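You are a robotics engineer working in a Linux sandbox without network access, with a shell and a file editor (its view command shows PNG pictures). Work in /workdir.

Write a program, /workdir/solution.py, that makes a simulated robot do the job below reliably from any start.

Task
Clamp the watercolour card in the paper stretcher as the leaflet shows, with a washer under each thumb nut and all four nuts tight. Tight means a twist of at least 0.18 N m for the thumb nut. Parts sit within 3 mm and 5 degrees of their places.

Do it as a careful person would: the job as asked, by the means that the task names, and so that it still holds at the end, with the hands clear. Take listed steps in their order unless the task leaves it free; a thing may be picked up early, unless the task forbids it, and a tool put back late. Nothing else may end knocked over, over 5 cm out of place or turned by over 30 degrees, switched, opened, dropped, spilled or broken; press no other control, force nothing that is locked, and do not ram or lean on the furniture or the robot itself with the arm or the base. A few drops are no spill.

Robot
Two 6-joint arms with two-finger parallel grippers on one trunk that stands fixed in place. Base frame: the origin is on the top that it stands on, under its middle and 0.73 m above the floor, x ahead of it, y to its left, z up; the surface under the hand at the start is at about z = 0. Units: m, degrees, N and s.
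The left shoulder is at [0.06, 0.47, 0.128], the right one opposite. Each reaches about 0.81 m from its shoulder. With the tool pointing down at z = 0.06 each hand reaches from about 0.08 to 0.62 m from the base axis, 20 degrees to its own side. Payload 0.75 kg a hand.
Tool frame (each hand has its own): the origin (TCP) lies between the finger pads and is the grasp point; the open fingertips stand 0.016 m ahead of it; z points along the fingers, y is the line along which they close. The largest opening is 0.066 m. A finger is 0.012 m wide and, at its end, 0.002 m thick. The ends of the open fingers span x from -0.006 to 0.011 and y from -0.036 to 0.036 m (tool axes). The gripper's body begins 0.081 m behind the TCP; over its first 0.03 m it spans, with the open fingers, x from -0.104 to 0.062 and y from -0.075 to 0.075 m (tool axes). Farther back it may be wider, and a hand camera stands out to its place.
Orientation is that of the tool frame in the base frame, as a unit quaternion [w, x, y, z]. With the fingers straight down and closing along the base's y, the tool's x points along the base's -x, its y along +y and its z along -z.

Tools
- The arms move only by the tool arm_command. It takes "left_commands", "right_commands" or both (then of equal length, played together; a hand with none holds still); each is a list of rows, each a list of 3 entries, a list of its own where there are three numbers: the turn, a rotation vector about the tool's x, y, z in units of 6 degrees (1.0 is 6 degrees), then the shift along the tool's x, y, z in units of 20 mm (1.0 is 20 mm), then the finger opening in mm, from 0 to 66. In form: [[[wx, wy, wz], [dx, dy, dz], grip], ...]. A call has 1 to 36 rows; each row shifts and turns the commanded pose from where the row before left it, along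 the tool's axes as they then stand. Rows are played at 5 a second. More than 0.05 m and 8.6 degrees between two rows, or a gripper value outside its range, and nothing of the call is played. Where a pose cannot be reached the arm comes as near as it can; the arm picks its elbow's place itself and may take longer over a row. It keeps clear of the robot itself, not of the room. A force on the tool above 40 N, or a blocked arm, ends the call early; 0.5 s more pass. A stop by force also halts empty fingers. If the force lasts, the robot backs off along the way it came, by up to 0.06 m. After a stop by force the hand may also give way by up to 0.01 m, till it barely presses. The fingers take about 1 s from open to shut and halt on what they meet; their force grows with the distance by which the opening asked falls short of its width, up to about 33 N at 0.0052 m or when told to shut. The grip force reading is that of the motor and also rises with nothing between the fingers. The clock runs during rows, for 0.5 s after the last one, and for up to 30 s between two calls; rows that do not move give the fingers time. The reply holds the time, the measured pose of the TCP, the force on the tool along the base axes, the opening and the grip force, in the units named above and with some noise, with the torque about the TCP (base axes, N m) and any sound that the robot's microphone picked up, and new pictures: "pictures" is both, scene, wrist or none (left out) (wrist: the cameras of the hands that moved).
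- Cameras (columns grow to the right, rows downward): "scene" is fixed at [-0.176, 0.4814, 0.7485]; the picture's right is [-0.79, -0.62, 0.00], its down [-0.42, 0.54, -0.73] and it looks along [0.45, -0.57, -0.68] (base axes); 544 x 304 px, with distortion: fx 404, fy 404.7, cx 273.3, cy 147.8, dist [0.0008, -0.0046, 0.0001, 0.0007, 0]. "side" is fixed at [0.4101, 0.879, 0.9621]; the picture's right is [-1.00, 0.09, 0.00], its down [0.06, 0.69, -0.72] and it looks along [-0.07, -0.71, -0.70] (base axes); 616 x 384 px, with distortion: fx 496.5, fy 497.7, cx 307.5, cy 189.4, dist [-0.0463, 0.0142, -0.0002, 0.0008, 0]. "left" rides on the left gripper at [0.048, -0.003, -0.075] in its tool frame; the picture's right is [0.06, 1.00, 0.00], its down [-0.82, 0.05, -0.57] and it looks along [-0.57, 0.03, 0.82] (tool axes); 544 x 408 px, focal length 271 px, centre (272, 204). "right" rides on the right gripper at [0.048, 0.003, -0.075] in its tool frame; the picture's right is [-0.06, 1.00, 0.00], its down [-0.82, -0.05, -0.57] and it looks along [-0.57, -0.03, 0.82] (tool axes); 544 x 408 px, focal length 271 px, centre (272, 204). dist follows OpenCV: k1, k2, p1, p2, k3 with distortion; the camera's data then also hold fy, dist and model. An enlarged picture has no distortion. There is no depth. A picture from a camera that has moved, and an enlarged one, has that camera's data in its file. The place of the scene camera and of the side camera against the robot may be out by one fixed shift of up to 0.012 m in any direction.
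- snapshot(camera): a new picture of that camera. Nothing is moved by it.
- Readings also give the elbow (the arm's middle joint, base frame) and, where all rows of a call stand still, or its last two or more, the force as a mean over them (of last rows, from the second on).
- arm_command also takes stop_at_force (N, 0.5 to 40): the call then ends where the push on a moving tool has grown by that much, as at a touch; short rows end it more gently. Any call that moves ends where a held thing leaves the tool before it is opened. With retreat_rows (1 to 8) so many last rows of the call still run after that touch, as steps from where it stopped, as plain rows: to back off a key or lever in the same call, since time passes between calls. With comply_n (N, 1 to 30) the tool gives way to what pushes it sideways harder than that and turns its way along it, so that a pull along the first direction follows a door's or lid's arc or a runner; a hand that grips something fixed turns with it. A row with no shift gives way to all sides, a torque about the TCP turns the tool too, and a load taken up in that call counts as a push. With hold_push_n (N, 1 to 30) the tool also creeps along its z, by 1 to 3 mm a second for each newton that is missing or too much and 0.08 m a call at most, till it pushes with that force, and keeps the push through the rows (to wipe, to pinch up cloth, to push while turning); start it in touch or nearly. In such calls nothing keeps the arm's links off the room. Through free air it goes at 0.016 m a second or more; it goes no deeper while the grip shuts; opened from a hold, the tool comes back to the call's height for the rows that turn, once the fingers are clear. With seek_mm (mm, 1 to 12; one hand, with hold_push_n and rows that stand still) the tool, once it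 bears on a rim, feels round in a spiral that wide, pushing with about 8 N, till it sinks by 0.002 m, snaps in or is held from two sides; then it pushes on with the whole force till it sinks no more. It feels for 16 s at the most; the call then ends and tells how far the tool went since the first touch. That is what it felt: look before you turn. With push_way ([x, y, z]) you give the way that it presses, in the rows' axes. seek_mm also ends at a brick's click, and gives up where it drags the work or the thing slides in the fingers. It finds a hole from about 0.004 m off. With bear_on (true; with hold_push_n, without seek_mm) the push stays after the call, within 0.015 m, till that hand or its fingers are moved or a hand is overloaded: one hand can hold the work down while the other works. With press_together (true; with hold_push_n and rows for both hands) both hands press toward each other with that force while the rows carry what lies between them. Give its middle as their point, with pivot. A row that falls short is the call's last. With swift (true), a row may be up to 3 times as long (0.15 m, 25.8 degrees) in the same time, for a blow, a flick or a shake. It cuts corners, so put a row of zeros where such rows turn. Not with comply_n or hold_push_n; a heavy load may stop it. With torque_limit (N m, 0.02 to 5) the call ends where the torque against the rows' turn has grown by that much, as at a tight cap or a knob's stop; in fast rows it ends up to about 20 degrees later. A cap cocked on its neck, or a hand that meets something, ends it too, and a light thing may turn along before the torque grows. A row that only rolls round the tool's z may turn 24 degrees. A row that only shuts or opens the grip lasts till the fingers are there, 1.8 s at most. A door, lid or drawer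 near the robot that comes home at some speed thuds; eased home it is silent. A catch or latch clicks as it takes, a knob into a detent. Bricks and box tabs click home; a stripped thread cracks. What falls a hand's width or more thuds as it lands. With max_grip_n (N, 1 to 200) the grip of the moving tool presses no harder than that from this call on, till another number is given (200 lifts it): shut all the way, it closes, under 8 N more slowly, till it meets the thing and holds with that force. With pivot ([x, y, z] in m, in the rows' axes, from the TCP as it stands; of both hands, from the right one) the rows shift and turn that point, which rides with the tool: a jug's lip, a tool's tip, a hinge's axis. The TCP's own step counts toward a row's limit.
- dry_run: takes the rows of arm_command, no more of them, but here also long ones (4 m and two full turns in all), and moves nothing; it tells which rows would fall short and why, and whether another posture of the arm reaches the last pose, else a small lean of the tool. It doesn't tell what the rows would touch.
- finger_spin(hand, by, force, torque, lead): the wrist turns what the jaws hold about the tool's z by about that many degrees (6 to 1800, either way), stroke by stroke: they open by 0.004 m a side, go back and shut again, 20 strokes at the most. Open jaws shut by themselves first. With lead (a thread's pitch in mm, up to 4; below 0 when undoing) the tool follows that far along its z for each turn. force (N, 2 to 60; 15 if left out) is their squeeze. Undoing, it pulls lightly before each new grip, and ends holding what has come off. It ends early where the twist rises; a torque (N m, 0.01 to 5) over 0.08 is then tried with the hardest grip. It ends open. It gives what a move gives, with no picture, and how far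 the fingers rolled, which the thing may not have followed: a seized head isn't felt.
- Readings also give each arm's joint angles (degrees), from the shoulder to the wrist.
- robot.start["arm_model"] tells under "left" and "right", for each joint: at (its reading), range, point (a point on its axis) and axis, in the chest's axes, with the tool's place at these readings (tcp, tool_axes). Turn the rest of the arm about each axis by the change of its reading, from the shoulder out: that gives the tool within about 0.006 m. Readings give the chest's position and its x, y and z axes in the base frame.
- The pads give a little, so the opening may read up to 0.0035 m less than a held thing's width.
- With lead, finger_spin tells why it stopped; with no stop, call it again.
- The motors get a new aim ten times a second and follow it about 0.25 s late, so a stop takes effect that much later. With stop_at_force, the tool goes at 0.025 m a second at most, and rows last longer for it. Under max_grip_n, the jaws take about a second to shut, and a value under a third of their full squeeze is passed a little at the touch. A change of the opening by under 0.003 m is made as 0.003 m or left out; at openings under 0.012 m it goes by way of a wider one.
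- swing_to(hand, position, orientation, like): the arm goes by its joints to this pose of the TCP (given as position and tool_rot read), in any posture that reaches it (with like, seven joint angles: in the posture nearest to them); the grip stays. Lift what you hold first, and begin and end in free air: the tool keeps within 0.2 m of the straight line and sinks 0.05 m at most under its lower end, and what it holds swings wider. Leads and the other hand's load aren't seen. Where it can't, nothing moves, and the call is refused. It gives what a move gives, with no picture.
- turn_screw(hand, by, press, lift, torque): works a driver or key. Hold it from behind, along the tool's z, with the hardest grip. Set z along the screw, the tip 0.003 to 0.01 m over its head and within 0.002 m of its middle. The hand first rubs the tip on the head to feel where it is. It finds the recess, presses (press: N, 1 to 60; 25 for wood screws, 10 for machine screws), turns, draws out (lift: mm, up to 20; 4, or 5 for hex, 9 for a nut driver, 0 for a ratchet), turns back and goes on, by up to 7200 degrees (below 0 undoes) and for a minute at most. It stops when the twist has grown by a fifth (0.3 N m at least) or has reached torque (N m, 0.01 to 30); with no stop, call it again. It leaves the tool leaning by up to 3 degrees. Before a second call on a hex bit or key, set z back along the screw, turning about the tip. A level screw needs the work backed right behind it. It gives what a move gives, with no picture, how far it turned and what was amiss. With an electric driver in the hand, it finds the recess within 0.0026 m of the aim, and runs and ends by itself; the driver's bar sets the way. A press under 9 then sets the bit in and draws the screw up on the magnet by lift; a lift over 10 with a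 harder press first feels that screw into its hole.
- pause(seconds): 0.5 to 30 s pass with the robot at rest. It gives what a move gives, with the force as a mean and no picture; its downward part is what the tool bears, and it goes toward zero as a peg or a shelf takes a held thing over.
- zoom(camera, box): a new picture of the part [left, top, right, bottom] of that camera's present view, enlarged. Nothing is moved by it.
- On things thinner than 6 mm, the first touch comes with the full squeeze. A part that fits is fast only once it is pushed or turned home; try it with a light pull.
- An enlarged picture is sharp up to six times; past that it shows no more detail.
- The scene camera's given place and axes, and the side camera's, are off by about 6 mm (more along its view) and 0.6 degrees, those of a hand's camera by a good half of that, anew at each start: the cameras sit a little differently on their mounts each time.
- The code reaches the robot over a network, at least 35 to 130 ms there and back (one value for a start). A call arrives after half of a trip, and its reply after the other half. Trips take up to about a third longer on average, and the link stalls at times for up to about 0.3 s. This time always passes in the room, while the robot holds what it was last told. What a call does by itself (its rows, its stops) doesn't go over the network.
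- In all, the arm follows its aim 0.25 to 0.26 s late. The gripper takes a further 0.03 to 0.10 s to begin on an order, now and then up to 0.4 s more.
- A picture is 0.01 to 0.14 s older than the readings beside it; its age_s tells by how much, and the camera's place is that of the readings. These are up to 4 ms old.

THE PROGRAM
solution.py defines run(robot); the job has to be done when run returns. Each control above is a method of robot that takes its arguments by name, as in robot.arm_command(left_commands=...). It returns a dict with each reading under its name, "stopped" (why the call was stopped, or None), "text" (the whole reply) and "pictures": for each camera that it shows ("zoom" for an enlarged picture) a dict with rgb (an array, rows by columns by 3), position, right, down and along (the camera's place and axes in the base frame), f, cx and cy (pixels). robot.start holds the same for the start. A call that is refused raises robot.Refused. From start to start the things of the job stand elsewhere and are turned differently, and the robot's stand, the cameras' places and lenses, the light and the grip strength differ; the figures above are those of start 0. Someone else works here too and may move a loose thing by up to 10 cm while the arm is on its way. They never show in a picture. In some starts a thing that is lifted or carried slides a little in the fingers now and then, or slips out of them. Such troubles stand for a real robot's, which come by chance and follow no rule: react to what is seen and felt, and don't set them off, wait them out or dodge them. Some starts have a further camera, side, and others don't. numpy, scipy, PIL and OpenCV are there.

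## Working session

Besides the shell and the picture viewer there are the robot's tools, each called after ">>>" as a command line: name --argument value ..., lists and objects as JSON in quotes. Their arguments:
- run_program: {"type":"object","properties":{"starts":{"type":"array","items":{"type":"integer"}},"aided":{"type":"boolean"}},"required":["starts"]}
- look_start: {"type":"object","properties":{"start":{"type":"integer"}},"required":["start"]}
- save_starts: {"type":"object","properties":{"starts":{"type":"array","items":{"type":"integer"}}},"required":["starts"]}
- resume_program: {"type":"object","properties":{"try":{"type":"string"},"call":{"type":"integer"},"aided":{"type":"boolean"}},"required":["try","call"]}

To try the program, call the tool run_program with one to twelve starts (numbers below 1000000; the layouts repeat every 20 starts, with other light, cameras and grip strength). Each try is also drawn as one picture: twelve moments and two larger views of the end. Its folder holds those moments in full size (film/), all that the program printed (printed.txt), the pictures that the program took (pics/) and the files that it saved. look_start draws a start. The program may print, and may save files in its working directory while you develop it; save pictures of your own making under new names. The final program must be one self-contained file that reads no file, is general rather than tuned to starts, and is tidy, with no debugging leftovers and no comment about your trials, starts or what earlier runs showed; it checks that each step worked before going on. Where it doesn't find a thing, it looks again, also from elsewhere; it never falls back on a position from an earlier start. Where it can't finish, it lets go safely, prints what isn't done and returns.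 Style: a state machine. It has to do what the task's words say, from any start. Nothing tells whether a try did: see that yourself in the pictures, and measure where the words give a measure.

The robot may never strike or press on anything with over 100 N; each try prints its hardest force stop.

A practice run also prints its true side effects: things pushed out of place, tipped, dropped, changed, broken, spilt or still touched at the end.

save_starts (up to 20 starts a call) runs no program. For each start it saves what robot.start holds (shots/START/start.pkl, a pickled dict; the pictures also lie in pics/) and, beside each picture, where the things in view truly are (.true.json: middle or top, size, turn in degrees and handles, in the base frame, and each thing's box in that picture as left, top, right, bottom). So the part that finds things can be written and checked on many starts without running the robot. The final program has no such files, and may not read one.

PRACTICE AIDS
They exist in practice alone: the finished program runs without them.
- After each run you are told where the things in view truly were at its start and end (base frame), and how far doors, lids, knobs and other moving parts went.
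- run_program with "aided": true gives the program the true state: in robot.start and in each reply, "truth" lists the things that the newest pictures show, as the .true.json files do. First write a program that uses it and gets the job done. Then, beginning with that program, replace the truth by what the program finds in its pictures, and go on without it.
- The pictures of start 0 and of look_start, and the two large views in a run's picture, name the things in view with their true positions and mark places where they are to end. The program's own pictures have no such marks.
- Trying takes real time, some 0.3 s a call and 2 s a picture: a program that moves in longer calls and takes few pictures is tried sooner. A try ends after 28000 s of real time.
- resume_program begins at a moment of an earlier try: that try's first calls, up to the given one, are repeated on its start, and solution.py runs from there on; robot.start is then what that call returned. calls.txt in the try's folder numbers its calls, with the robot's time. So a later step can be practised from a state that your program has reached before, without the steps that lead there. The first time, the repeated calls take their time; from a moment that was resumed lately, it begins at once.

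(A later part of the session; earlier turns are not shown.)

```bash
cd /workdir; cat dev/src/00_head.py dev/src/10_geometry.py dev/src/20_shapes.py
```

```text
"""Clamp the watercolour card in the paper stretcher."""

from contextlib import suppress
from functools import lru_cache
from itertools import product

import cv2
import numpy as np
from scipy.spatial.transform import Rotation

# Sizes of the kit (m).
SKIN = 0.0003
BOARD_TOP = 0.012
BOARD_HALF = (0.16, 0.41)
BASE_HALF = (0.100, 0.130)
BASE_TOP = 0.036
BASE_THICK = 0.018
RECESS_HALF = (0.077, 0.108)
STUD_RADIUS = 0.003
STUD_HEIGHT = 0.033
LONG_SPAN = 0.226
SHORT_SPAN = 0.164
STUDS = np.array([[x * SHORT_SPAN / 2, y * LONG_SPAN / 2, 0.0] for x in (-1, 1) for y in (-1, 1)])
BAR_WIDTH = 0.026
BAR_THICK = 0.016
BAR_HOLE = 0.0035
BEVEL = 0.00012
LAP_PLAY = 0.0005
CARD_HALF = (0.074, 0.105)
CARD_THICK = 0.002
WASHER_RADIUS = 0.010
WASHER_HOLE = 0.0035
WASHER_THICK = 0.004
NUT_RADIUS = 0.01265
NUT_BOSS = 0.0076
NUT_HOLE = 0.0031
NUT_HEIGHT = 0.016
NUT_HEAD = 0.011
THREAD_LENGTH = 0.006
SEATED = 0.003

# The robot.
GAMMA = 1.35
WAIST_INWARD = 75.5
WAIST_OUTWARD = 60.0
WIDE_OPEN = 0.066
FULL_SQUEEZE = 200
TIP = 0.016
TIP_SEEN = 0.0172
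TIP_WIDTH = 0.010
TIP_MIDDLE = 0.003
FINGER_ROOM = 0.012
HOVER = 0.03
LENS = (0.048, 0.0, -0.075)


# ---------------------------------------------------------------- geometry

AHEAD, LEFT, UP = np.eye(3)
DOWNWARD = np.diag([-1.0, 1.0, -1.0])


def unit(v):
    v = np.asarray(v, float)
    return v / max(np.linalg.norm(v), 1e-12)


def turn(vector):
    """Rotation matrix of a rotation vector in radians."""
    return cv2.Rodrigues(np.asarray(vector, float))[0]


def about(axis, degrees):
    return turn(unit(axis) * np.radians(degrees))


def rotvec(matrix):
    sine = np.array([matrix[2, 1] - matrix[1, 2], matrix[0, 2] - matrix[2, 0], matrix[1, 0] - matrix[0, 1]]) / 2
    cosine = (np.trace(matrix) - 1) / 2
    if cosine < -0.9:
        return Rotation.from_matrix(matrix).as_rotvec()
    return unit(sine) * np.arctan2(np.linalg.norm(sine), cosine)


def angle_between(a, b):
    return np.degrees(np.arccos(np.clip(unit(a) @ unit(b), -1, 1)))


def swing(a, b):
    """The least rotation that takes direction a to direction b."""
    axis = np.cross(a, b)
    if np.linalg.norm(axis) < 1e-9:
        axis = np.cross(a, [0.3, 0.5, 0.8])
    return about(axis, angle_between(a, b))


def leaning(yaw, pitch=0.0, roll=0.0):
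    """Axes of a tool that points down, turned by yaw, then tipped toward its camera and to its side."""
    return about(UP, yaw) @ DOWNWARD @ about(LEFT, pitch) @ about(AHEAD, roll)


def pose(position=(0, 0, 0), axes=None):
    matrix = np.eye(4)
    matrix[:3, 3] = position
    if axes is not None:
        matrix[:3, :3] = axes
    return matrix


def inverse(matrix):
    return pose(-matrix[:3, :3].T @ matrix[:3, 3], matrix[:3, :3].T)


def apply(matrix, points):
    return np.asarray(points, float) @ matrix[:3, :3].T + matrix[:3, 3]


def moved(matrix, step):
    """The pose turned about its own origin by step[:3] and shifted by step[3:] (outer axes)."""
    return pose(matrix[:3, 3] + step[3:], turn(step[:3]) @ matrix[:3, :3])


def shifted(matrix, shift):
    return pose(matrix[:3, 3] + shift, matrix[:3, :3])


def difference(a, b):
    """The step for which moved(b, step) is a."""
    return np.r_[rotvec(a[:3, :3] @ b[:3, :3].T), a[:3, 3] - b[:3, 3]]


def between(start, end, stride, degrees):
    """Poses on the straight way from start (left out) to end, at most a stride and an angle apart."""
    step = difference(end, start)
    count = max(np.linalg.norm(step[3:]) / stride, np.degrees(np.linalg.norm(step[:3])) / degrees)
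    return [moved(start, step * share) for share in np.linspace(0, 1, int(count) + 2)[1:]]


def heading(vector):
    return np.degrees(np.arctan2(vector[1], vector[0]))


def wrap(degrees, period=360):
    return (degrees + period / 2) % period - period / 2


def spread(degrees, metres, origin=None, pivot=None):
    """Covariance of a pose at origin that may turn about pivot and may shift."""
    sigma = np.r_[np.radians(np.broadcast_to(degrees, 3)), np.broadcast_to(metres, 3)]
    carry = np.eye(6)
    if pivot is not None:
        carry[3:, :3] = np.cross(np.eye(3), np.asarray(origin) - pivot).T
    return carry @ np.diag(sigma ** 2) @ carry.T


# ---------------------------------------------------------------- shapes of the parts

class Shape:
    """A rigid thing as points on its edges, and as boxes and upright cylinders that hide things.

    Each point carries the normals of the two faces that meet there.
    """

    def __init__(self, colour):
        self.colour = colour
        self.points = np.zeros((0, 3))
        self.first = np.zeros((0, 3))
        self.second = np.zeros((0, 3))
        self.weights = np.zeros(0)
        self.boxes = []
        self.cylinders = []

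    def add(self, points, first, second, weight):
        count = len(points)
        self.points = np.r_[self.points, points]
        self.first = np.r_[self.first, np.broadcast_to(first, (count, 3))]
        self.second = np.r_[self.second, np.broadcast_to(second, (count, 3))]
        self.weights = np.r_[self.weights, [weight] * count]

    def line(self, start, end, first, second, pitch, weight=1.0):
        start, end = np.array(start, float), np.array(end, float)
        count = max(1, round(np.linalg.norm(end - start) / pitch))
        share = (np.arange(count)[:, None] + 0.5) / count
        self.add(start + share * (end - start), first, second, weight)

    def ring(self, centre, radius, facing, count, hole=False, weight=1.0):
        angles = 2 * np.pi * (np.arange(count) + 0.5) / count
        outward = np.c_[np.cos(angles), np.sin(angles), np.zeros(count)]
        self.add(centre + radius * outward, facing * UP, -outward if hole else outward, weight)

    def prism(self, outline, half_width, pitch, foot=1.0):
        """The edges of an anticlockwise outline in (x, z), drawn out along y."""
        corners = [np.array([x, 0.0, z]) for x, z in outline]
        side = np.array([0.0, 1.0, 0.0])
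        for before, here, after in zip(corners[-1:] + corners, corners, corners[1:] + corners[:1]):
            last, face = np.cross(unit(here - before), -side), np.cross(unit(after - here), -side)
            for sign in (-1, 1):
                offset = sign * half_width * side
                self.line(here + offset, after + offset, face, sign * side, pitch,
                          foot if face[2] < -0.5 else 1.0)
            if last @ (after - here) < 0:
                self.line(here - half_width * side, here + half_width * side, last, face,
                          min(pitch, half_width / 4), foot if min(last[2], face[2]) < -0.5 else 1.0)

    def box(self, centre, half):
        self.boxes.append((np.array(centre, float), np.array(half, float)))

    def hides(self, eye, points):
        """Which points lie behind the solid as seen from the eye (all in the shape's frame)."""
        way = points - eye
        way = np.where(np.abs(way) < 1e-9, 1e-9, way)
        hidden = np.zeros(len(points), bool)
        for centre, half in self.boxes:
            low, high = (centre - half + SKIN - eye) / way, (centre + half - SKIN - eye) / way
            enter, leave = np.minimum(low, high).max(1), np.maximum(low, high).min(1)
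            hidden |= (enter < leave) & (enter < 1) & (leave > 0)
        for x, y, radius, bottom, top, _ in self.cylinders:
            start = eye[:2] - (x, y)
            square = (way[:, :2] ** 2).sum(1)
            middle = -(way[:, :2] @ start) / square
            room = middle ** 2 - (start @ start - (radius - SKIN) ** 2) / square
            half = np.sqrt(np.maximum(room, 0))
            low, high = (bottom + SKIN - eye[2]) / way[:, 2], (top - SKIN - eye[2]) / way[:, 2]
            enter = np.maximum(middle - half, np.minimum(low, high))
            leave = np.minimum(middle + half, np.maximum(low, high))
            hidden |= (room > 0) & (enter < leave) & (enter < 1) & (leave > 0)
        return hidden

    def edges(self, eye):
        """The edge points that the eye sees: place, direction, way into the face, and kind."""
        sight = eye - self.points
        sight /= np.linalg.norm(sight, axis=1)[:, None]
        one, two = (self.first * sight).sum(1), (self.second * sight).sum(1)
        inward = -np.where((one > two)[:, None], self.second, self.first)
        crease = np.minimum(one, two) > 0.03
        keep = np.maximum(one, two) > 0.1
        found = [self.points, np.cross(self.first, self.second), inward, crease, self.weights]
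        found = [part[keep] for part in found]
        for x, y, radius, bottom, top, outlined in self.cylinders:
            flat = np.r_[eye[:2] - (x, y), 0.0]
            if not outlined or np.linalg.norm(flat) < 1.5 * radius:
                continue
            count = max(2, round((top - bottom) / 0.002))
            heights = bottom + (top - bottom) * (np.arange(count) + 0.5) / count
            for sign in (-1, 1):
                out = turn(sign * UP * np.arccos(radius / np.linalg.norm(flat))) @ unit(flat)
                extra = [np.array([x, y, 0.0]) + radius * out + heights[:, None] * UP,
                         np.tile(UP, (count, 1)), np.tile(-out, (count, 1)),
                         np.zeros(count, bool), np.ones(count)]
                found = [np.concatenate(pair) for pair in zip(found, extra)]
        found[3] = found[3] | self.hides(eye, 2 * (found[0] - 0.001 * found[2]) - eye)
        seen = ~self.hides(eye, found[0])
        return [part[seen] for part in found]


def slab_shape(half, top, bottom, colour, pitch, foot=0.3):
    shape = Shape(colour)
    shape.prism([(-half[0], bottom), (half[0], bottom), (half[0], top), (-half[0], top)], half[1], pitch, foot)
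    shape.box([0, 0, (top + bottom) / 2], [half[0], half[1], (top - bottom) / 2])
    return shape


def base_shape():
    """Origin in the middle of the top face, the long side along y."""
    shape = slab_shape(BASE_HALF, 0.0, -BASE_THICK, "wood", 0.005)
    shape.boxes = []
    shape.box([0, 0, -BASE_THICK / 2 - CARD_THICK], [*BASE_HALF, BASE_THICK / 2 - CARD_THICK])
    for x, y, _ in STUDS:
        shape.cylinders.append((x, y, STUD_RADIUS, 0.0, STUD_HEIGHT, False))
    return shape


def bar_shape(span, colour, tabs):
    """Origin in the middle, the holes along x; tabs is +1 with the end tabs flush on top, else -1."""
    end, step, half = span / 2 + BAR_WIDTH / 2, span / 2 - BAR_WIDTH / 2 - LAP_PLAY, BAR_THICK / 2
    outline = [(-end, -half), (end, -half), (end, 0), (step, 0), (step, half),
               (-step, half), (-step, 0), (-end, 0)]
    if tabs > 0:
        outline = [(-x, -z) for x, z in outline]
    shape = Shape(colour)
    shape.prism(outline, BAR_WIDTH / 2 - BEVEL, 0.005, 0.4)
    shape.box([0, 0, 0], [step, BAR_WIDTH / 2, half])
    shape.box([0, 0, tabs * half / 2], [end, BAR_WIDTH / 2, half / 2])
    for x in (-span / 2, span / 2):
        for facing in (-1, 1):
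            centre = np.array([x, 0, (tabs + facing) * half / 2])
            shape.ring(centre, BAR_HOLE, facing, 14, hole=True)
    return shape


def nut_shape():
    """Origin in the middle of its height, the boss downward."""
    shape = Shape("brass")
    top, neck = NUT_HEIGHT / 2, NUT_HEIGHT / 2 - NUT_HEAD
    shape.ring(top * UP, NUT_RADIUS, 1, 48)
    shape.ring(neck * UP, NUT_RADIUS, -1, 48, weight=0.7)
    shape.ring(-top * UP, NUT_BOSS, -1, 28, weight=0.7)
    shape.ring(top * UP, NUT_HOLE, 1, 20, hole=True)
    shape.ring(-top * UP, NUT_HOLE, -1, 20, hole=True)
    shape.cylinders = [(0, 0, NUT_RADIUS, neck, top, True), (0, 0, NUT_BOSS, -top, neck, True)]
    return shape


def washer_shape():
    shape = Shape("dark")
    half = WASHER_THICK / 2
    for facing in (-1, 1):
        shape.ring(facing * half * UP, WASHER_RADIUS, facing, 48)
        shape.ring(facing * half * UP, WASHER_HOLE, facing, 20, hole=True, weight=0.5)
    shape.cylinders = [(0, 0, WASHER_RADIUS, -half, half, True)]
    return shape


def finger_edges(gap, side):
    """In the tool's frame: the two corners of a fingertip, and the ways its outline runs back from them."""
    near, far = np.array([0.0083, side * gap / 2, TIP_SEEN]), np.array([-0.0017, side * gap / 2, TIP_SEEN])
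    return near, far, np.array([0.2, side * 0.44, -1.0]), np.array([-0.36, side * 0.1, -1.0])


def fingers_shape(gap):
    shape = Shape("black")
    for side in (-1, 1):
        near, far, back, inner = finger_edges(gap, side)
        corner = near + side * 0.00146 * LEFT
        pad = unit([0, -side, -0.1])
        shape.line(near, far, pad, UP, 0.0005)
        shape.line(corner, corner + 0.02 * back, unit([1, 0, 0.2]), unit([0, side, 0.44]), 0.001)
        shape.line(far, far + 0.045 * inner, pad, unit([-1, 0, 0.36]), 0.002)
    return shape


@lru_cache(64)
def hand_cloud(gap):
    """Points all over the gripper in the tool's frame, and how much room each stands for."""
    points, pads = [], []
    for depth in (0, 0.002, 0.005, 0.009, 0.014, 0.02, 0.028, 0.038, 0.05, 0.065, 0.08):
        for x in np.linspace(-0.002 - 0.36 * depth, 0.0085 + 0.3 * depth, 4):
            for y in (0.1 * depth, 0.002 + 0.44 * depth):
                points += [(x, side * (gap / 2 + y), TIP - depth) for side in (-1, 1)]
                pads += [0.06 * depth] * 2
    for z in (-0.081, -0.111):
        for x in np.linspace(-0.104, 0.062, 10):
            for y in np.linspace(-0.075, 0.075, 9):
                points.append((x, y, z))
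                pads.append(0.007)
    return np.array(points), np.array(pads)
```

```bash
cd /workdir; cat dev/src/30_vision.py dev/src/40_kinematics.py
```

```text
# ---------------------------------------------------------------- pictures

def ramp(value, low, high):
    return np.clip((value - low) / (high - low), 0, 1)


def white_gains(rgb):
    """Channel gains that make the bright, nearly neutral pixels of a picture grey."""
    pixels = rgb[::3, ::3].reshape(-1, 3).astype(float) + 2
    tint = np.log(pixels[:, ::2] / pixels[:, 1:2])
    pale = (np.abs(tint).max(1) < 0.2) & (pixels[:, 1] > 130) & (pixels.max(1) < 245)
    if pale.sum() < 300:
        return None
    red, blue = np.exp(-np.median(tint[pale], 0))
    return np.array([red, 1.0, blue])


class View:
    """A picture with its camera's pose, and a likelihood map for each colour of the kit."""

    def __init__(self, picture, gains, camera=None):
        rgb = np.asarray(picture["rgb"])
        self.focal = np.array([picture["f"], picture.get("fy", picture["f"])], float)
        self.centre = np.array([picture["cx"], picture["cy"]], float) - 0.5
        if picture.get("dist") is not None:
            lens = np.array([[self.focal[0], 0, self.centre[0]], [0, self.focal[1], self.centre[1]], [0, 0, 1]])
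            rgb = cv2.undistort(rgb, lens, np.asarray(picture["dist"], float))
        self.camera = picture_pose(picture) if camera is None else camera
        self.glare = ramp(rgb.max(2).astype(np.float32), 235, 250)
        self.image = cv2.GaussianBlur(rgb.astype(np.float32), (0, 0), 0.6) * gains.astype(np.float32)
        self.height, self.width = rgb.shape[:2]
        self.blind = np.zeros((self.height, self.width), np.uint8)
        self.maps = {}

    def likely(self, colour):
        if colour not in self.maps:
            self.maps[colour] = self.colour_map(colour).astype(np.float32)
        return self.maps[colour]

    def colour_map(self, colour):
        soft = cv2.GaussianBlur(self.image, (0, 0), 0.7) + 5
        level = soft.max(2)
        red, blue = np.log(soft[..., 0] / soft[..., 1]), np.log(soft[..., 2] / soft[..., 1])
        if colour == "green":
            return ramp(-red - blue, 0.17, 0.33) * ramp(-red, 0.1, 0.25)
        if colour == "red":
            return ramp(red + 0.4 * blue, 0.25, 0.42)
        if colour == "wood":
            return ramp(red - blue, 0.14, 0.3) * ramp(red + 0.4 * blue, 0.42, 0.25)
        if colour == "brass":
            return ramp(-blue, 0.35, 0.7) * ramp(red, 0.65, 0.5)
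        if colour == "board":
            return ramp(blue - red, 0.04, 0.11) * ramp(-red - blue, 0.33, 0.17)
        if colour == "white":
            neutral = ramp(np.abs(red - blue), 0.25, 0.15) * ramp(blue - red, 0.13, 0.07) * ramp(level, 60, 100)
            return np.maximum(neutral, self.glare * ramp(red - blue, 0.2, 0.1))
        if colour == "dark":
            return ramp(np.log(level) + 2.5 * np.minimum(np.hypot(red, blue), 0.25), 5.6, 3.0)
        if colour == "black":
            return ramp(level, 90, 55)
        return np.ones_like(level)

    def sides(self, colour, lines):
        """Along lines of pixels: how likely the colour is just before and just after each of them."""
        inside = self.sample(self.likely(colour), lines)
        before, after = (inside[:, :-6] + inside[:, 1:-5]) / 2, (inside[:, 5:-1] + inside[:, 6:]) / 2
        if colour == "dark":
            return ramp(before, 0.15, 0.3), ramp(before - after, 0.06, 0.01)
        if colour == "brass":
            return np.maximum(before, self.sample(self.glare, lines[:, :-6])), after
        return before, after

    def project(self, points):
        local = apply(inverse(self.camera), points)
        return self.centre + self.focal * local[..., :2] / np.maximum(local[..., 2:], 1e-3)

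    def ray(self, pixels):
        flat = (np.asarray(pixels, float) - self.centre) / self.focal
        return np.concatenate([flat, np.ones_like(flat[..., :1])], -1) @ self.camera[:3, :3].T

    def on_plane(self, pixels, height):
        rays = self.ray(pixels)
        return self.camera[:3, 3] + rays * (height - self.camera[2, 3]) / np.minimum(rays[..., 2:], -1e-3)

    def shows(self, pixels, margin=3):
        inside = ((pixels >= margin) & (pixels <= (self.width - 1 - margin, self.height - 1 - margin))).all(-1)
        spots = np.where(inside[..., None], np.round(pixels), 0).astype(int)
        return inside & (self.blind[spots[..., 1], spots[..., 0]] == 0)

    def sample(self, plane, pixels):
        pixels = np.clip(pixels, -1e4, 1e4).astype(np.float32)
        return cv2.remap(plane, pixels[..., 0], pixels[..., 1], cv2.INTER_LINEAR,
                         borderMode=cv2.BORDER_REPLICATE)


def picture_pose(picture):
    axes = np.array([picture["right"], picture["down"], picture["along"]], float).T
    return pose(picture["position"], Rotation.from_matrix(axes).as_matrix())


class Trace:
    """The edges that a view offers near the outline of a shape: a few candidates for each point."""

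    CANDIDATES = 3

    def __init__(self, view, shape, offset, origin, reach, others):
        self.view = view
        eye, place = view.camera[:3, 3], origin @ offset
        points, along, inward, crease, weights = shape.edges(apply(inverse(place), eye))
        world = apply(place, points)
        pixels = view.project(world)
        keep = view.shows(pixels) & (apply(inverse(view.camera), world)[:, 2] > 0.01)
        for other, other_place in others:
            back = inverse(other_place)
            keep &= ~other.hides(apply(back, eye), apply(back, world))
        self.points, self.weights = apply(offset, points[keep]), weights[keep]
        if not keep.any():
            return
        pixels, crease = pixels[keep], crease[keep]
        tangent = view.project(apply(place, points[keep] + 1e-4 * along[keep])) - pixels
        tangent /= np.linalg.norm(tangent, axis=1)[:, None] + 1e-12
        normal = tangent[:, ::-1] * (1, -1)
        into = view.project(apply(place, points[keep] + 1e-4 * inward[keep])) - pixels
        normal *= np.where((into * normal).sum(1) > 0, -1, 1)[:, None]
        steps = np.arange(-reach - 3, reach + 4)
        lines = pixels[:, None] + steps[None, :, None] * normal[:, None]
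        profile = sum(view.sample(view.image, lines + side * tangent[:, None]) for side in (-1, 0, 1)) / 3
        before, after = view.sides(shape.colour, lines)
        contrast = (np.linalg.norm(profile[:, 4:-2] - profile[:, 2:-4], axis=2)
                    / (np.linalg.norm(profile[:, 3:-3], axis=2) + 40))
        light = profile ** GAMMA
        slope = np.linalg.norm(light[:, 4:-2] - light[:, 2:-4], axis=2)
        score = np.sqrt(np.minimum(contrast, 0.3) / 0.3) * ramp(contrast, 0.015, 0.04) * before
        score *= np.where(crease[:, None], 0.6 + 0.4 * after, 1 - 0.85 * after)
        score *= view.shows(lines[:, 3:-3], 1)
        peak = (slope[:, 1:-1] >= slope[:, :-2]) & (slope[:, 1:-1] > slope[:, 2:])
        score = score[:, 1:-1] * peak
        best = np.argsort(-score, 1)[:, :self.CANDIDATES]
        left, middle, right = (np.take_along_axis(slope, best + k, 1) for k in range(3))
        fine = np.clip(0.5 * (left - right) / np.minimum(left - 2 * middle + right, -1e-6), -0.5, 0.5)
        self.normal = normal
        self.scores = np.take_along_axis(score, best, 1)
        self.targets = (pixels * normal).sum(1)[:, None] + best + 1 - reach + fine

    def match(self, place, width):
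        """For each point: the miss in pixels, how much it counts, and its change with the pose."""
        view = self.view
        world = apply(place, self.points)
        local = apply(inverse(view.camera), world)
        depth = np.maximum(local[:, 2], 1e-3)
        pixels = view.centre + view.focal * local[:, :2] / depth[:, None]
        misses = self.targets - (pixels * self.normal).sum(1)[:, None]
        trust = self.scores * np.exp(-0.5 * (misses / width) ** 2)
        best = trust.argmax(1)[:, None]
        scaled = self.normal * view.focal / depth[:, None]
        pull = np.c_[scaled, -(scaled * local[:, :2]).sum(1) / depth] @ view.camera[:3, :3].T
        slopes = np.c_[np.cross(world - place[:3, 3], pull), pull]
        return (np.take_along_axis(misses, best, 1)[:, 0],
                np.take_along_axis(trust, best, 1)[:, 0] * self.weights, slopes)


class Fit:
    """The pose of a shape that brings its edges onto those of some views, given a guess and its spread.

    Others are shapes that stand in the way; riders are fixed to the shape, and their edges count too.
    Support is the share of the edges that were found; weakest is that share in the worst direction.
    """

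    POINTS_ALIKE = 8.0

    def __init__(self, views, shape, guess, covariance, reaches=(10, 5, 3), others=(), riders=()):
        self.place, self.support, self.weakest, self.count = guess, 0.0, 0.0, 0
        self.information = np.zeros((6, 6))
        prior, pieces = np.linalg.inv(covariance), [(shape, np.eye(4)), *riders]
        for reach in reaches:
            placed = [(piece, self.place @ offset) for piece, offset in pieces]
            traces = [Trace(view, *piece, self.place, reach, [*others, *placed[:index], *placed[index + 1:]])
                      for view in views for index, piece in enumerate(pieces)]
            traces = [trace for trace in traces if len(trace.points)]
            self.count = sum(len(trace.points) for trace in traces)
            if self.count < 6:
                self.support = self.weakest = 0.0
                break
            for width in np.array([0.6, 0.45, 0.3, 0.25]) * reach:
                misses, trust, slopes = self.match(traces, width)
                weights = trust / (self.POINTS_ALIKE * (0.4 * max(width, 0.8)) ** 2)
                self.information = slopes.T @ (slopes * weights[:, None])
                pull = slopes.T @ (weights * misses) + prior @ difference(guess, self.place)
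                self.place = moved(self.place, np.linalg.solve(self.information + prior, pull))
            weights = np.concatenate([trace.weights for trace in traces])
            met = np.minimum(2 * self.match(traces, 0.9)[1], weights)
            offered, found = (slopes[:, 3:].T @ (slopes[:, 3:] * share[:, None]) for share in (weights, met))
            self.support = met.sum() / weights.sum()
            self.weakest = np.linalg.eigvals(np.linalg.solve(offered + 1e4 * np.eye(3), found)).real.min()
        self.covariance = np.linalg.inv(self.information + prior)

    def match(self, traces, width):
        return [np.concatenate(part) for part in zip(*(trace.match(self.place, width) for trace in traces))]


def overlap(view, shape, place, others=()):
    """How well the shape's silhouette and its colour cover each other near its outline, from 0 to 1."""
    pixels = view.project(apply(place, shape.points))
    margin = 0.004 * view.focal[0] / np.linalg.norm(place[:3, 3] - view.camera[:3, 3]) + 2
    low = np.maximum(pixels.min(0) - margin, 0)
    high = np.minimum(pixels.max(0) + margin, (view.width, view.height))
    if (high - low).min() < 4:
        return 0.0
    step = max(1.0, np.sqrt(np.prod(high - low) / 4000))
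    grid = np.stack(np.meshgrid(*(np.arange(a, b, step) for a, b in zip(low, high))), -1)
    eye = view.camera[:3, 3]
    rays = view.ray(grid.reshape(-1, 2))

    def covered(solid, at, ends):
        return solid.hides(apply(inverse(at), eye), apply(inverse(at), ends)).reshape(grid.shape[:2])

    inside = covered(shape, place, eye + 2 * rays)
    counted = (cv2.distanceTransform(np.uint8(~inside), cv2.DIST_L2, 3) <= margin / step + 0.5) & view.shows(grid)
    for other, other_place in others:
        counted &= ~covered(other, other_place, view.on_plane(grid.reshape(-1, 2), place[2, 3]))
    colour = view.sample(view.likely(shape.colour), grid)
    if shape.colour == "brass":
        colour = np.maximum(colour, inside * view.sample(view.glare, grid))
    return float(np.minimum(inside, colour)[counted].sum() / (np.maximum(inside, colour)[counted].sum() + 1))


def slide_onto(view, shape, place, reach):
    """The pose shifted across the line of sight to where the shape's outline meets its colour best."""
    points, _, inward, crease, _ = shape.edges(apply(inverse(place), view.camera[:3, 3]))
    pixels = view.project(apply(place, points))
    keep = ~crease & (np.abs(pixels - view.centre) < view.centre + reach).all(1)
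    if keep.sum() < 6:
        return place
    pixels = pixels[keep]
    into = view.project(apply(place, points[keep] + 1e-4 * inward[keep])) - pixels
    into *= 4 / (np.linalg.norm(into, axis=1)[:, None] + 1e-12)
    plane = cv2.GaussianBlur(view.likely(shape.colour), (0, 0), 2.5)
    grid = np.arange(-reach, reach + 1, 3)
    shifts = np.stack(np.meshgrid(grid, grid), -1).reshape(-1, 2)
    spots = pixels[None] + shifts[:, None]
    gain = (view.sample(plane, spots + into) - view.sample(plane, spots - into)) * view.shows(spots)
    best = shifts[(gain.sum(1) - 0.002 * len(pixels) * np.linalg.norm(shifts, axis=1) / 3).argmax()]
    depth = np.median(apply(inverse(view.camera), apply(place, points[keep]))[:, 2])
    return shifted(place, view.camera[:3, :2] @ (best * depth / view.focal))


# ---------------------------------------------------------------- kinematics and calibration

class Chain:
    """Closed-form kinematics of a waist, two links and a spherical wrist, without any errors."""

    def __init__(self, model, chest):
        points = np.array(model["point"], float)
        self.shoulder = points[1] + chest
        self.upper = np.linalg.norm(points[3] - points[1])
        self.fore = np.linalg.norm(points[5] - points[3])
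        self.hand = np.linalg.norm(model["tcp"] - points[5])
        self.side = np.sign(self.shoulder[1])
        waist = sorted([-self.side * WAIST_INWARD, self.side * WAIST_OUTWARD])
        self.limits = np.radians([waist, (-60, 79), (10, 150), (-130, 130), (14, 124), (-172, 172)])

    def frames(self, joints):
        """The axes of the upper arm, the forearm, the wrist and the tool."""
        upper = turn(joints[0] * UP) @ turn(joints[1] * LEFT)
        fore = upper @ turn(joints[2] * LEFT)
        wrist = fore @ turn(joints[3] * UP) @ turn(joints[4] * LEFT)
        return upper, fore, wrist, wrist @ turn(joints[5] * UP)

    def forward(self, joints):
        upper, fore, _, tool = self.frames(joints)
        return pose(self.shoulder + self.upper * upper[:, 2] + self.fore * fore[:, 2] + self.hand * tool[:, 2], tool)

    def solve(self, tool):
        """The joints for a pose or a stack of poses, elbow up; past its reach, those of a straight arm."""
        x, y, z = (tool[..., :3, 3] - self.hand * tool[..., :3, 2] - self.shoulder).T
        waist = np.arctan2(y, x)
        bend = np.arccos(np.minimum(1, (x * x + y * y + z * z - self.upper ** 2 - self.fore ** 2)
                                    / (2 * self.upper * self.fore)))
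        lift = np.arctan2(np.hypot(x, y), z) - np.arctan2(self.fore * np.sin(bend), self.upper + self.fore * np.cos(bend))
        x, y, z = np.moveaxis(tool[..., :3, :3].T, 1, 0)
        x, y = np.cos(waist) * x + np.sin(waist) * y, np.cos(waist) * y - np.sin(waist) * x
        x, z = np.cos(lift + bend) * x - np.sin(lift + bend) * z, np.cos(lift + bend) * z + np.sin(lift + bend) * x
        return np.array([waist, lift, bend, np.arctan2(y[2], x[2]), np.arccos(np.clip(z[2], -1, 1)),
                         np.arctan2(z[1], -z[0])]).T

    def room(self, joints):
        """How many degrees the joints stay from their nearest limit."""
        return np.degrees(np.minimum(joints - self.limits[:, 0], self.limits[:, 1] - joints).min(-1))

    def strain(self, joints):
        """How awkward a posture is: a nearly straight elbow, a joint near its limit, a twisted wrist."""
        _, _, elbow, twist, _, roll = np.degrees(joints).T
        room = self.room(joints)
        return np.where(room < 1, np.inf, 0.4 * np.maximum(0, 45 - elbow) + 0.6 * np.maximum(0, 10 - room)
                        + 0.03 * np.abs(twist) + 0.02 * np.abs(roll))

    def levers(self, joints):
        """The lever of the hand's weight about each joint."""
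        upper, fore, wrist, _ = self.frames(joints)
        hand = 0.5 * self.hand * np.array([-wrist[1, 2], wrist[0, 2], 0])
        elbow = hand @ upper[:, 1] + self.fore * np.sin(joints[1] + joints[2])
        return np.array([0, elbow + self.upper * np.sin(joints[1]), elbow, hand @ fore[:, 2], hand @ wrist[:, 1], 0])


class Calibration:
    """Where hand and camera truly are, learned from sightings of the stretcher's base and of the fingers.

    The unknowns are the joints' offsets, their sag, the arm's mounting and the camera's mounting.
    """

    SIGMA = np.r_[np.radians([1.5, 1, 1, 3, 2, 3]), np.radians([0.01, 0.3, 0.3, 2, 2, 0.01]),
                  np.radians([0.4, 0.4, 3]), 0.02, 0.02, 0.004, np.radians([0.5] * 3), [0.004] * 3]

    def __init__(self, chain, lens):
        self.chain, self.lens = chain, lens
        self.errors = np.zeros(len(self.SIGMA))
        self.covariance = np.diag(self.SIGMA ** 2)

    def mounting(self, errors):
        return moved(pose(self.chain.shoulder), errors[12:18]) @ pose(-self.chain.shoulder)

    def eye(self, errors=None):
        """The camera's pose in the tool's frame."""
        return moved(self.lens, (self.errors if errors is None else errors)[18:])

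    def tool(self, joints, errors=None):
        errors = self.errors if errors is None else errors
        bent = joints + errors[:6] + errors[6:12] * self.chain.levers(joints)
        return self.mounting(errors) @ self.chain.forward(bent)

    def joints(self, tool):
        bent = self.chain.solve(inverse(self.mounting(self.errors)) @ tool) - self.errors[:6]
        return bent - self.errors[6:12] * self.chain.levers(bent)

    def expected(self, joints, place, errors):
        """A thing's pose before the camera; with no joints, its place is given in the tool's frame."""
        holder = np.eye(4) if joints is None else self.tool(joints, errors)
        return inverse(holder @ self.eye(errors)) @ place

    def slopes(self, joints, place):
        here = self.expected(joints, place, self.errors)
        return np.array([difference(self.expected(joints, place, self.errors + step), here) / 1e-6
                         for step in 1e-6 * np.eye(len(self.errors))]).T

    def doubt(self, joints, place):
        """The covariance with which a thing in a known place shows, in that place's outer axes."""
        back = np.kron(np.eye(2), place[:3, :3] @ self.expected(joints, place, self.errors)[:3, :3].T)
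        slopes = back @ self.slopes(joints, place)
        return slopes @ self.covariance @ slopes.T

    def sighting(self, joints, place, camera, fit):
        """The fit of a thing whose place is known, as seen from the camera, with its weight."""
        into = np.kron(np.eye(2), camera[:3, :3].T)
        noise = into @ np.linalg.inv(fit.information + np.eye(6)) @ into.T + spread(0.05, 0.0002)
        return joints, place, inverse(camera) @ fit.place, np.linalg.inv(noise)

    def learn(self, sightings):
        """Solves for the errors. Sightings that disagree count less; the newest is believed at first."""
        slopes = [self.slopes(joints, place) for joints, place, _, _ in sightings]
        for believed in (len(sightings) - 1, None, None, None):
            normal, pull = np.diag(self.SIGMA ** -2), -self.errors / self.SIGMA ** 2
            for index, (slope, (joints, place, seen, weight)) in enumerate(zip(slopes, sightings)):
                miss = difference(seen, self.expected(joints, place, self.errors))
                weighted = slope.T @ weight / (1 if index == believed else 1 + miss @ weight @ miss / 12)
                normal, pull = normal + weighted @ slope, pull + weighted @ miss
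            self.covariance = np.linalg.inv(normal)
            self.errors = self.errors + self.covariance @ pull

    def miss(self, sighting):
        """How far a sighting is from what is expected, in standard deviations."""
        joints, place, seen, weight = sighting
        miss = difference(seen, self.expected(joints, place, self.errors))
        return np.sqrt(miss @ weight @ miss / 6)
```

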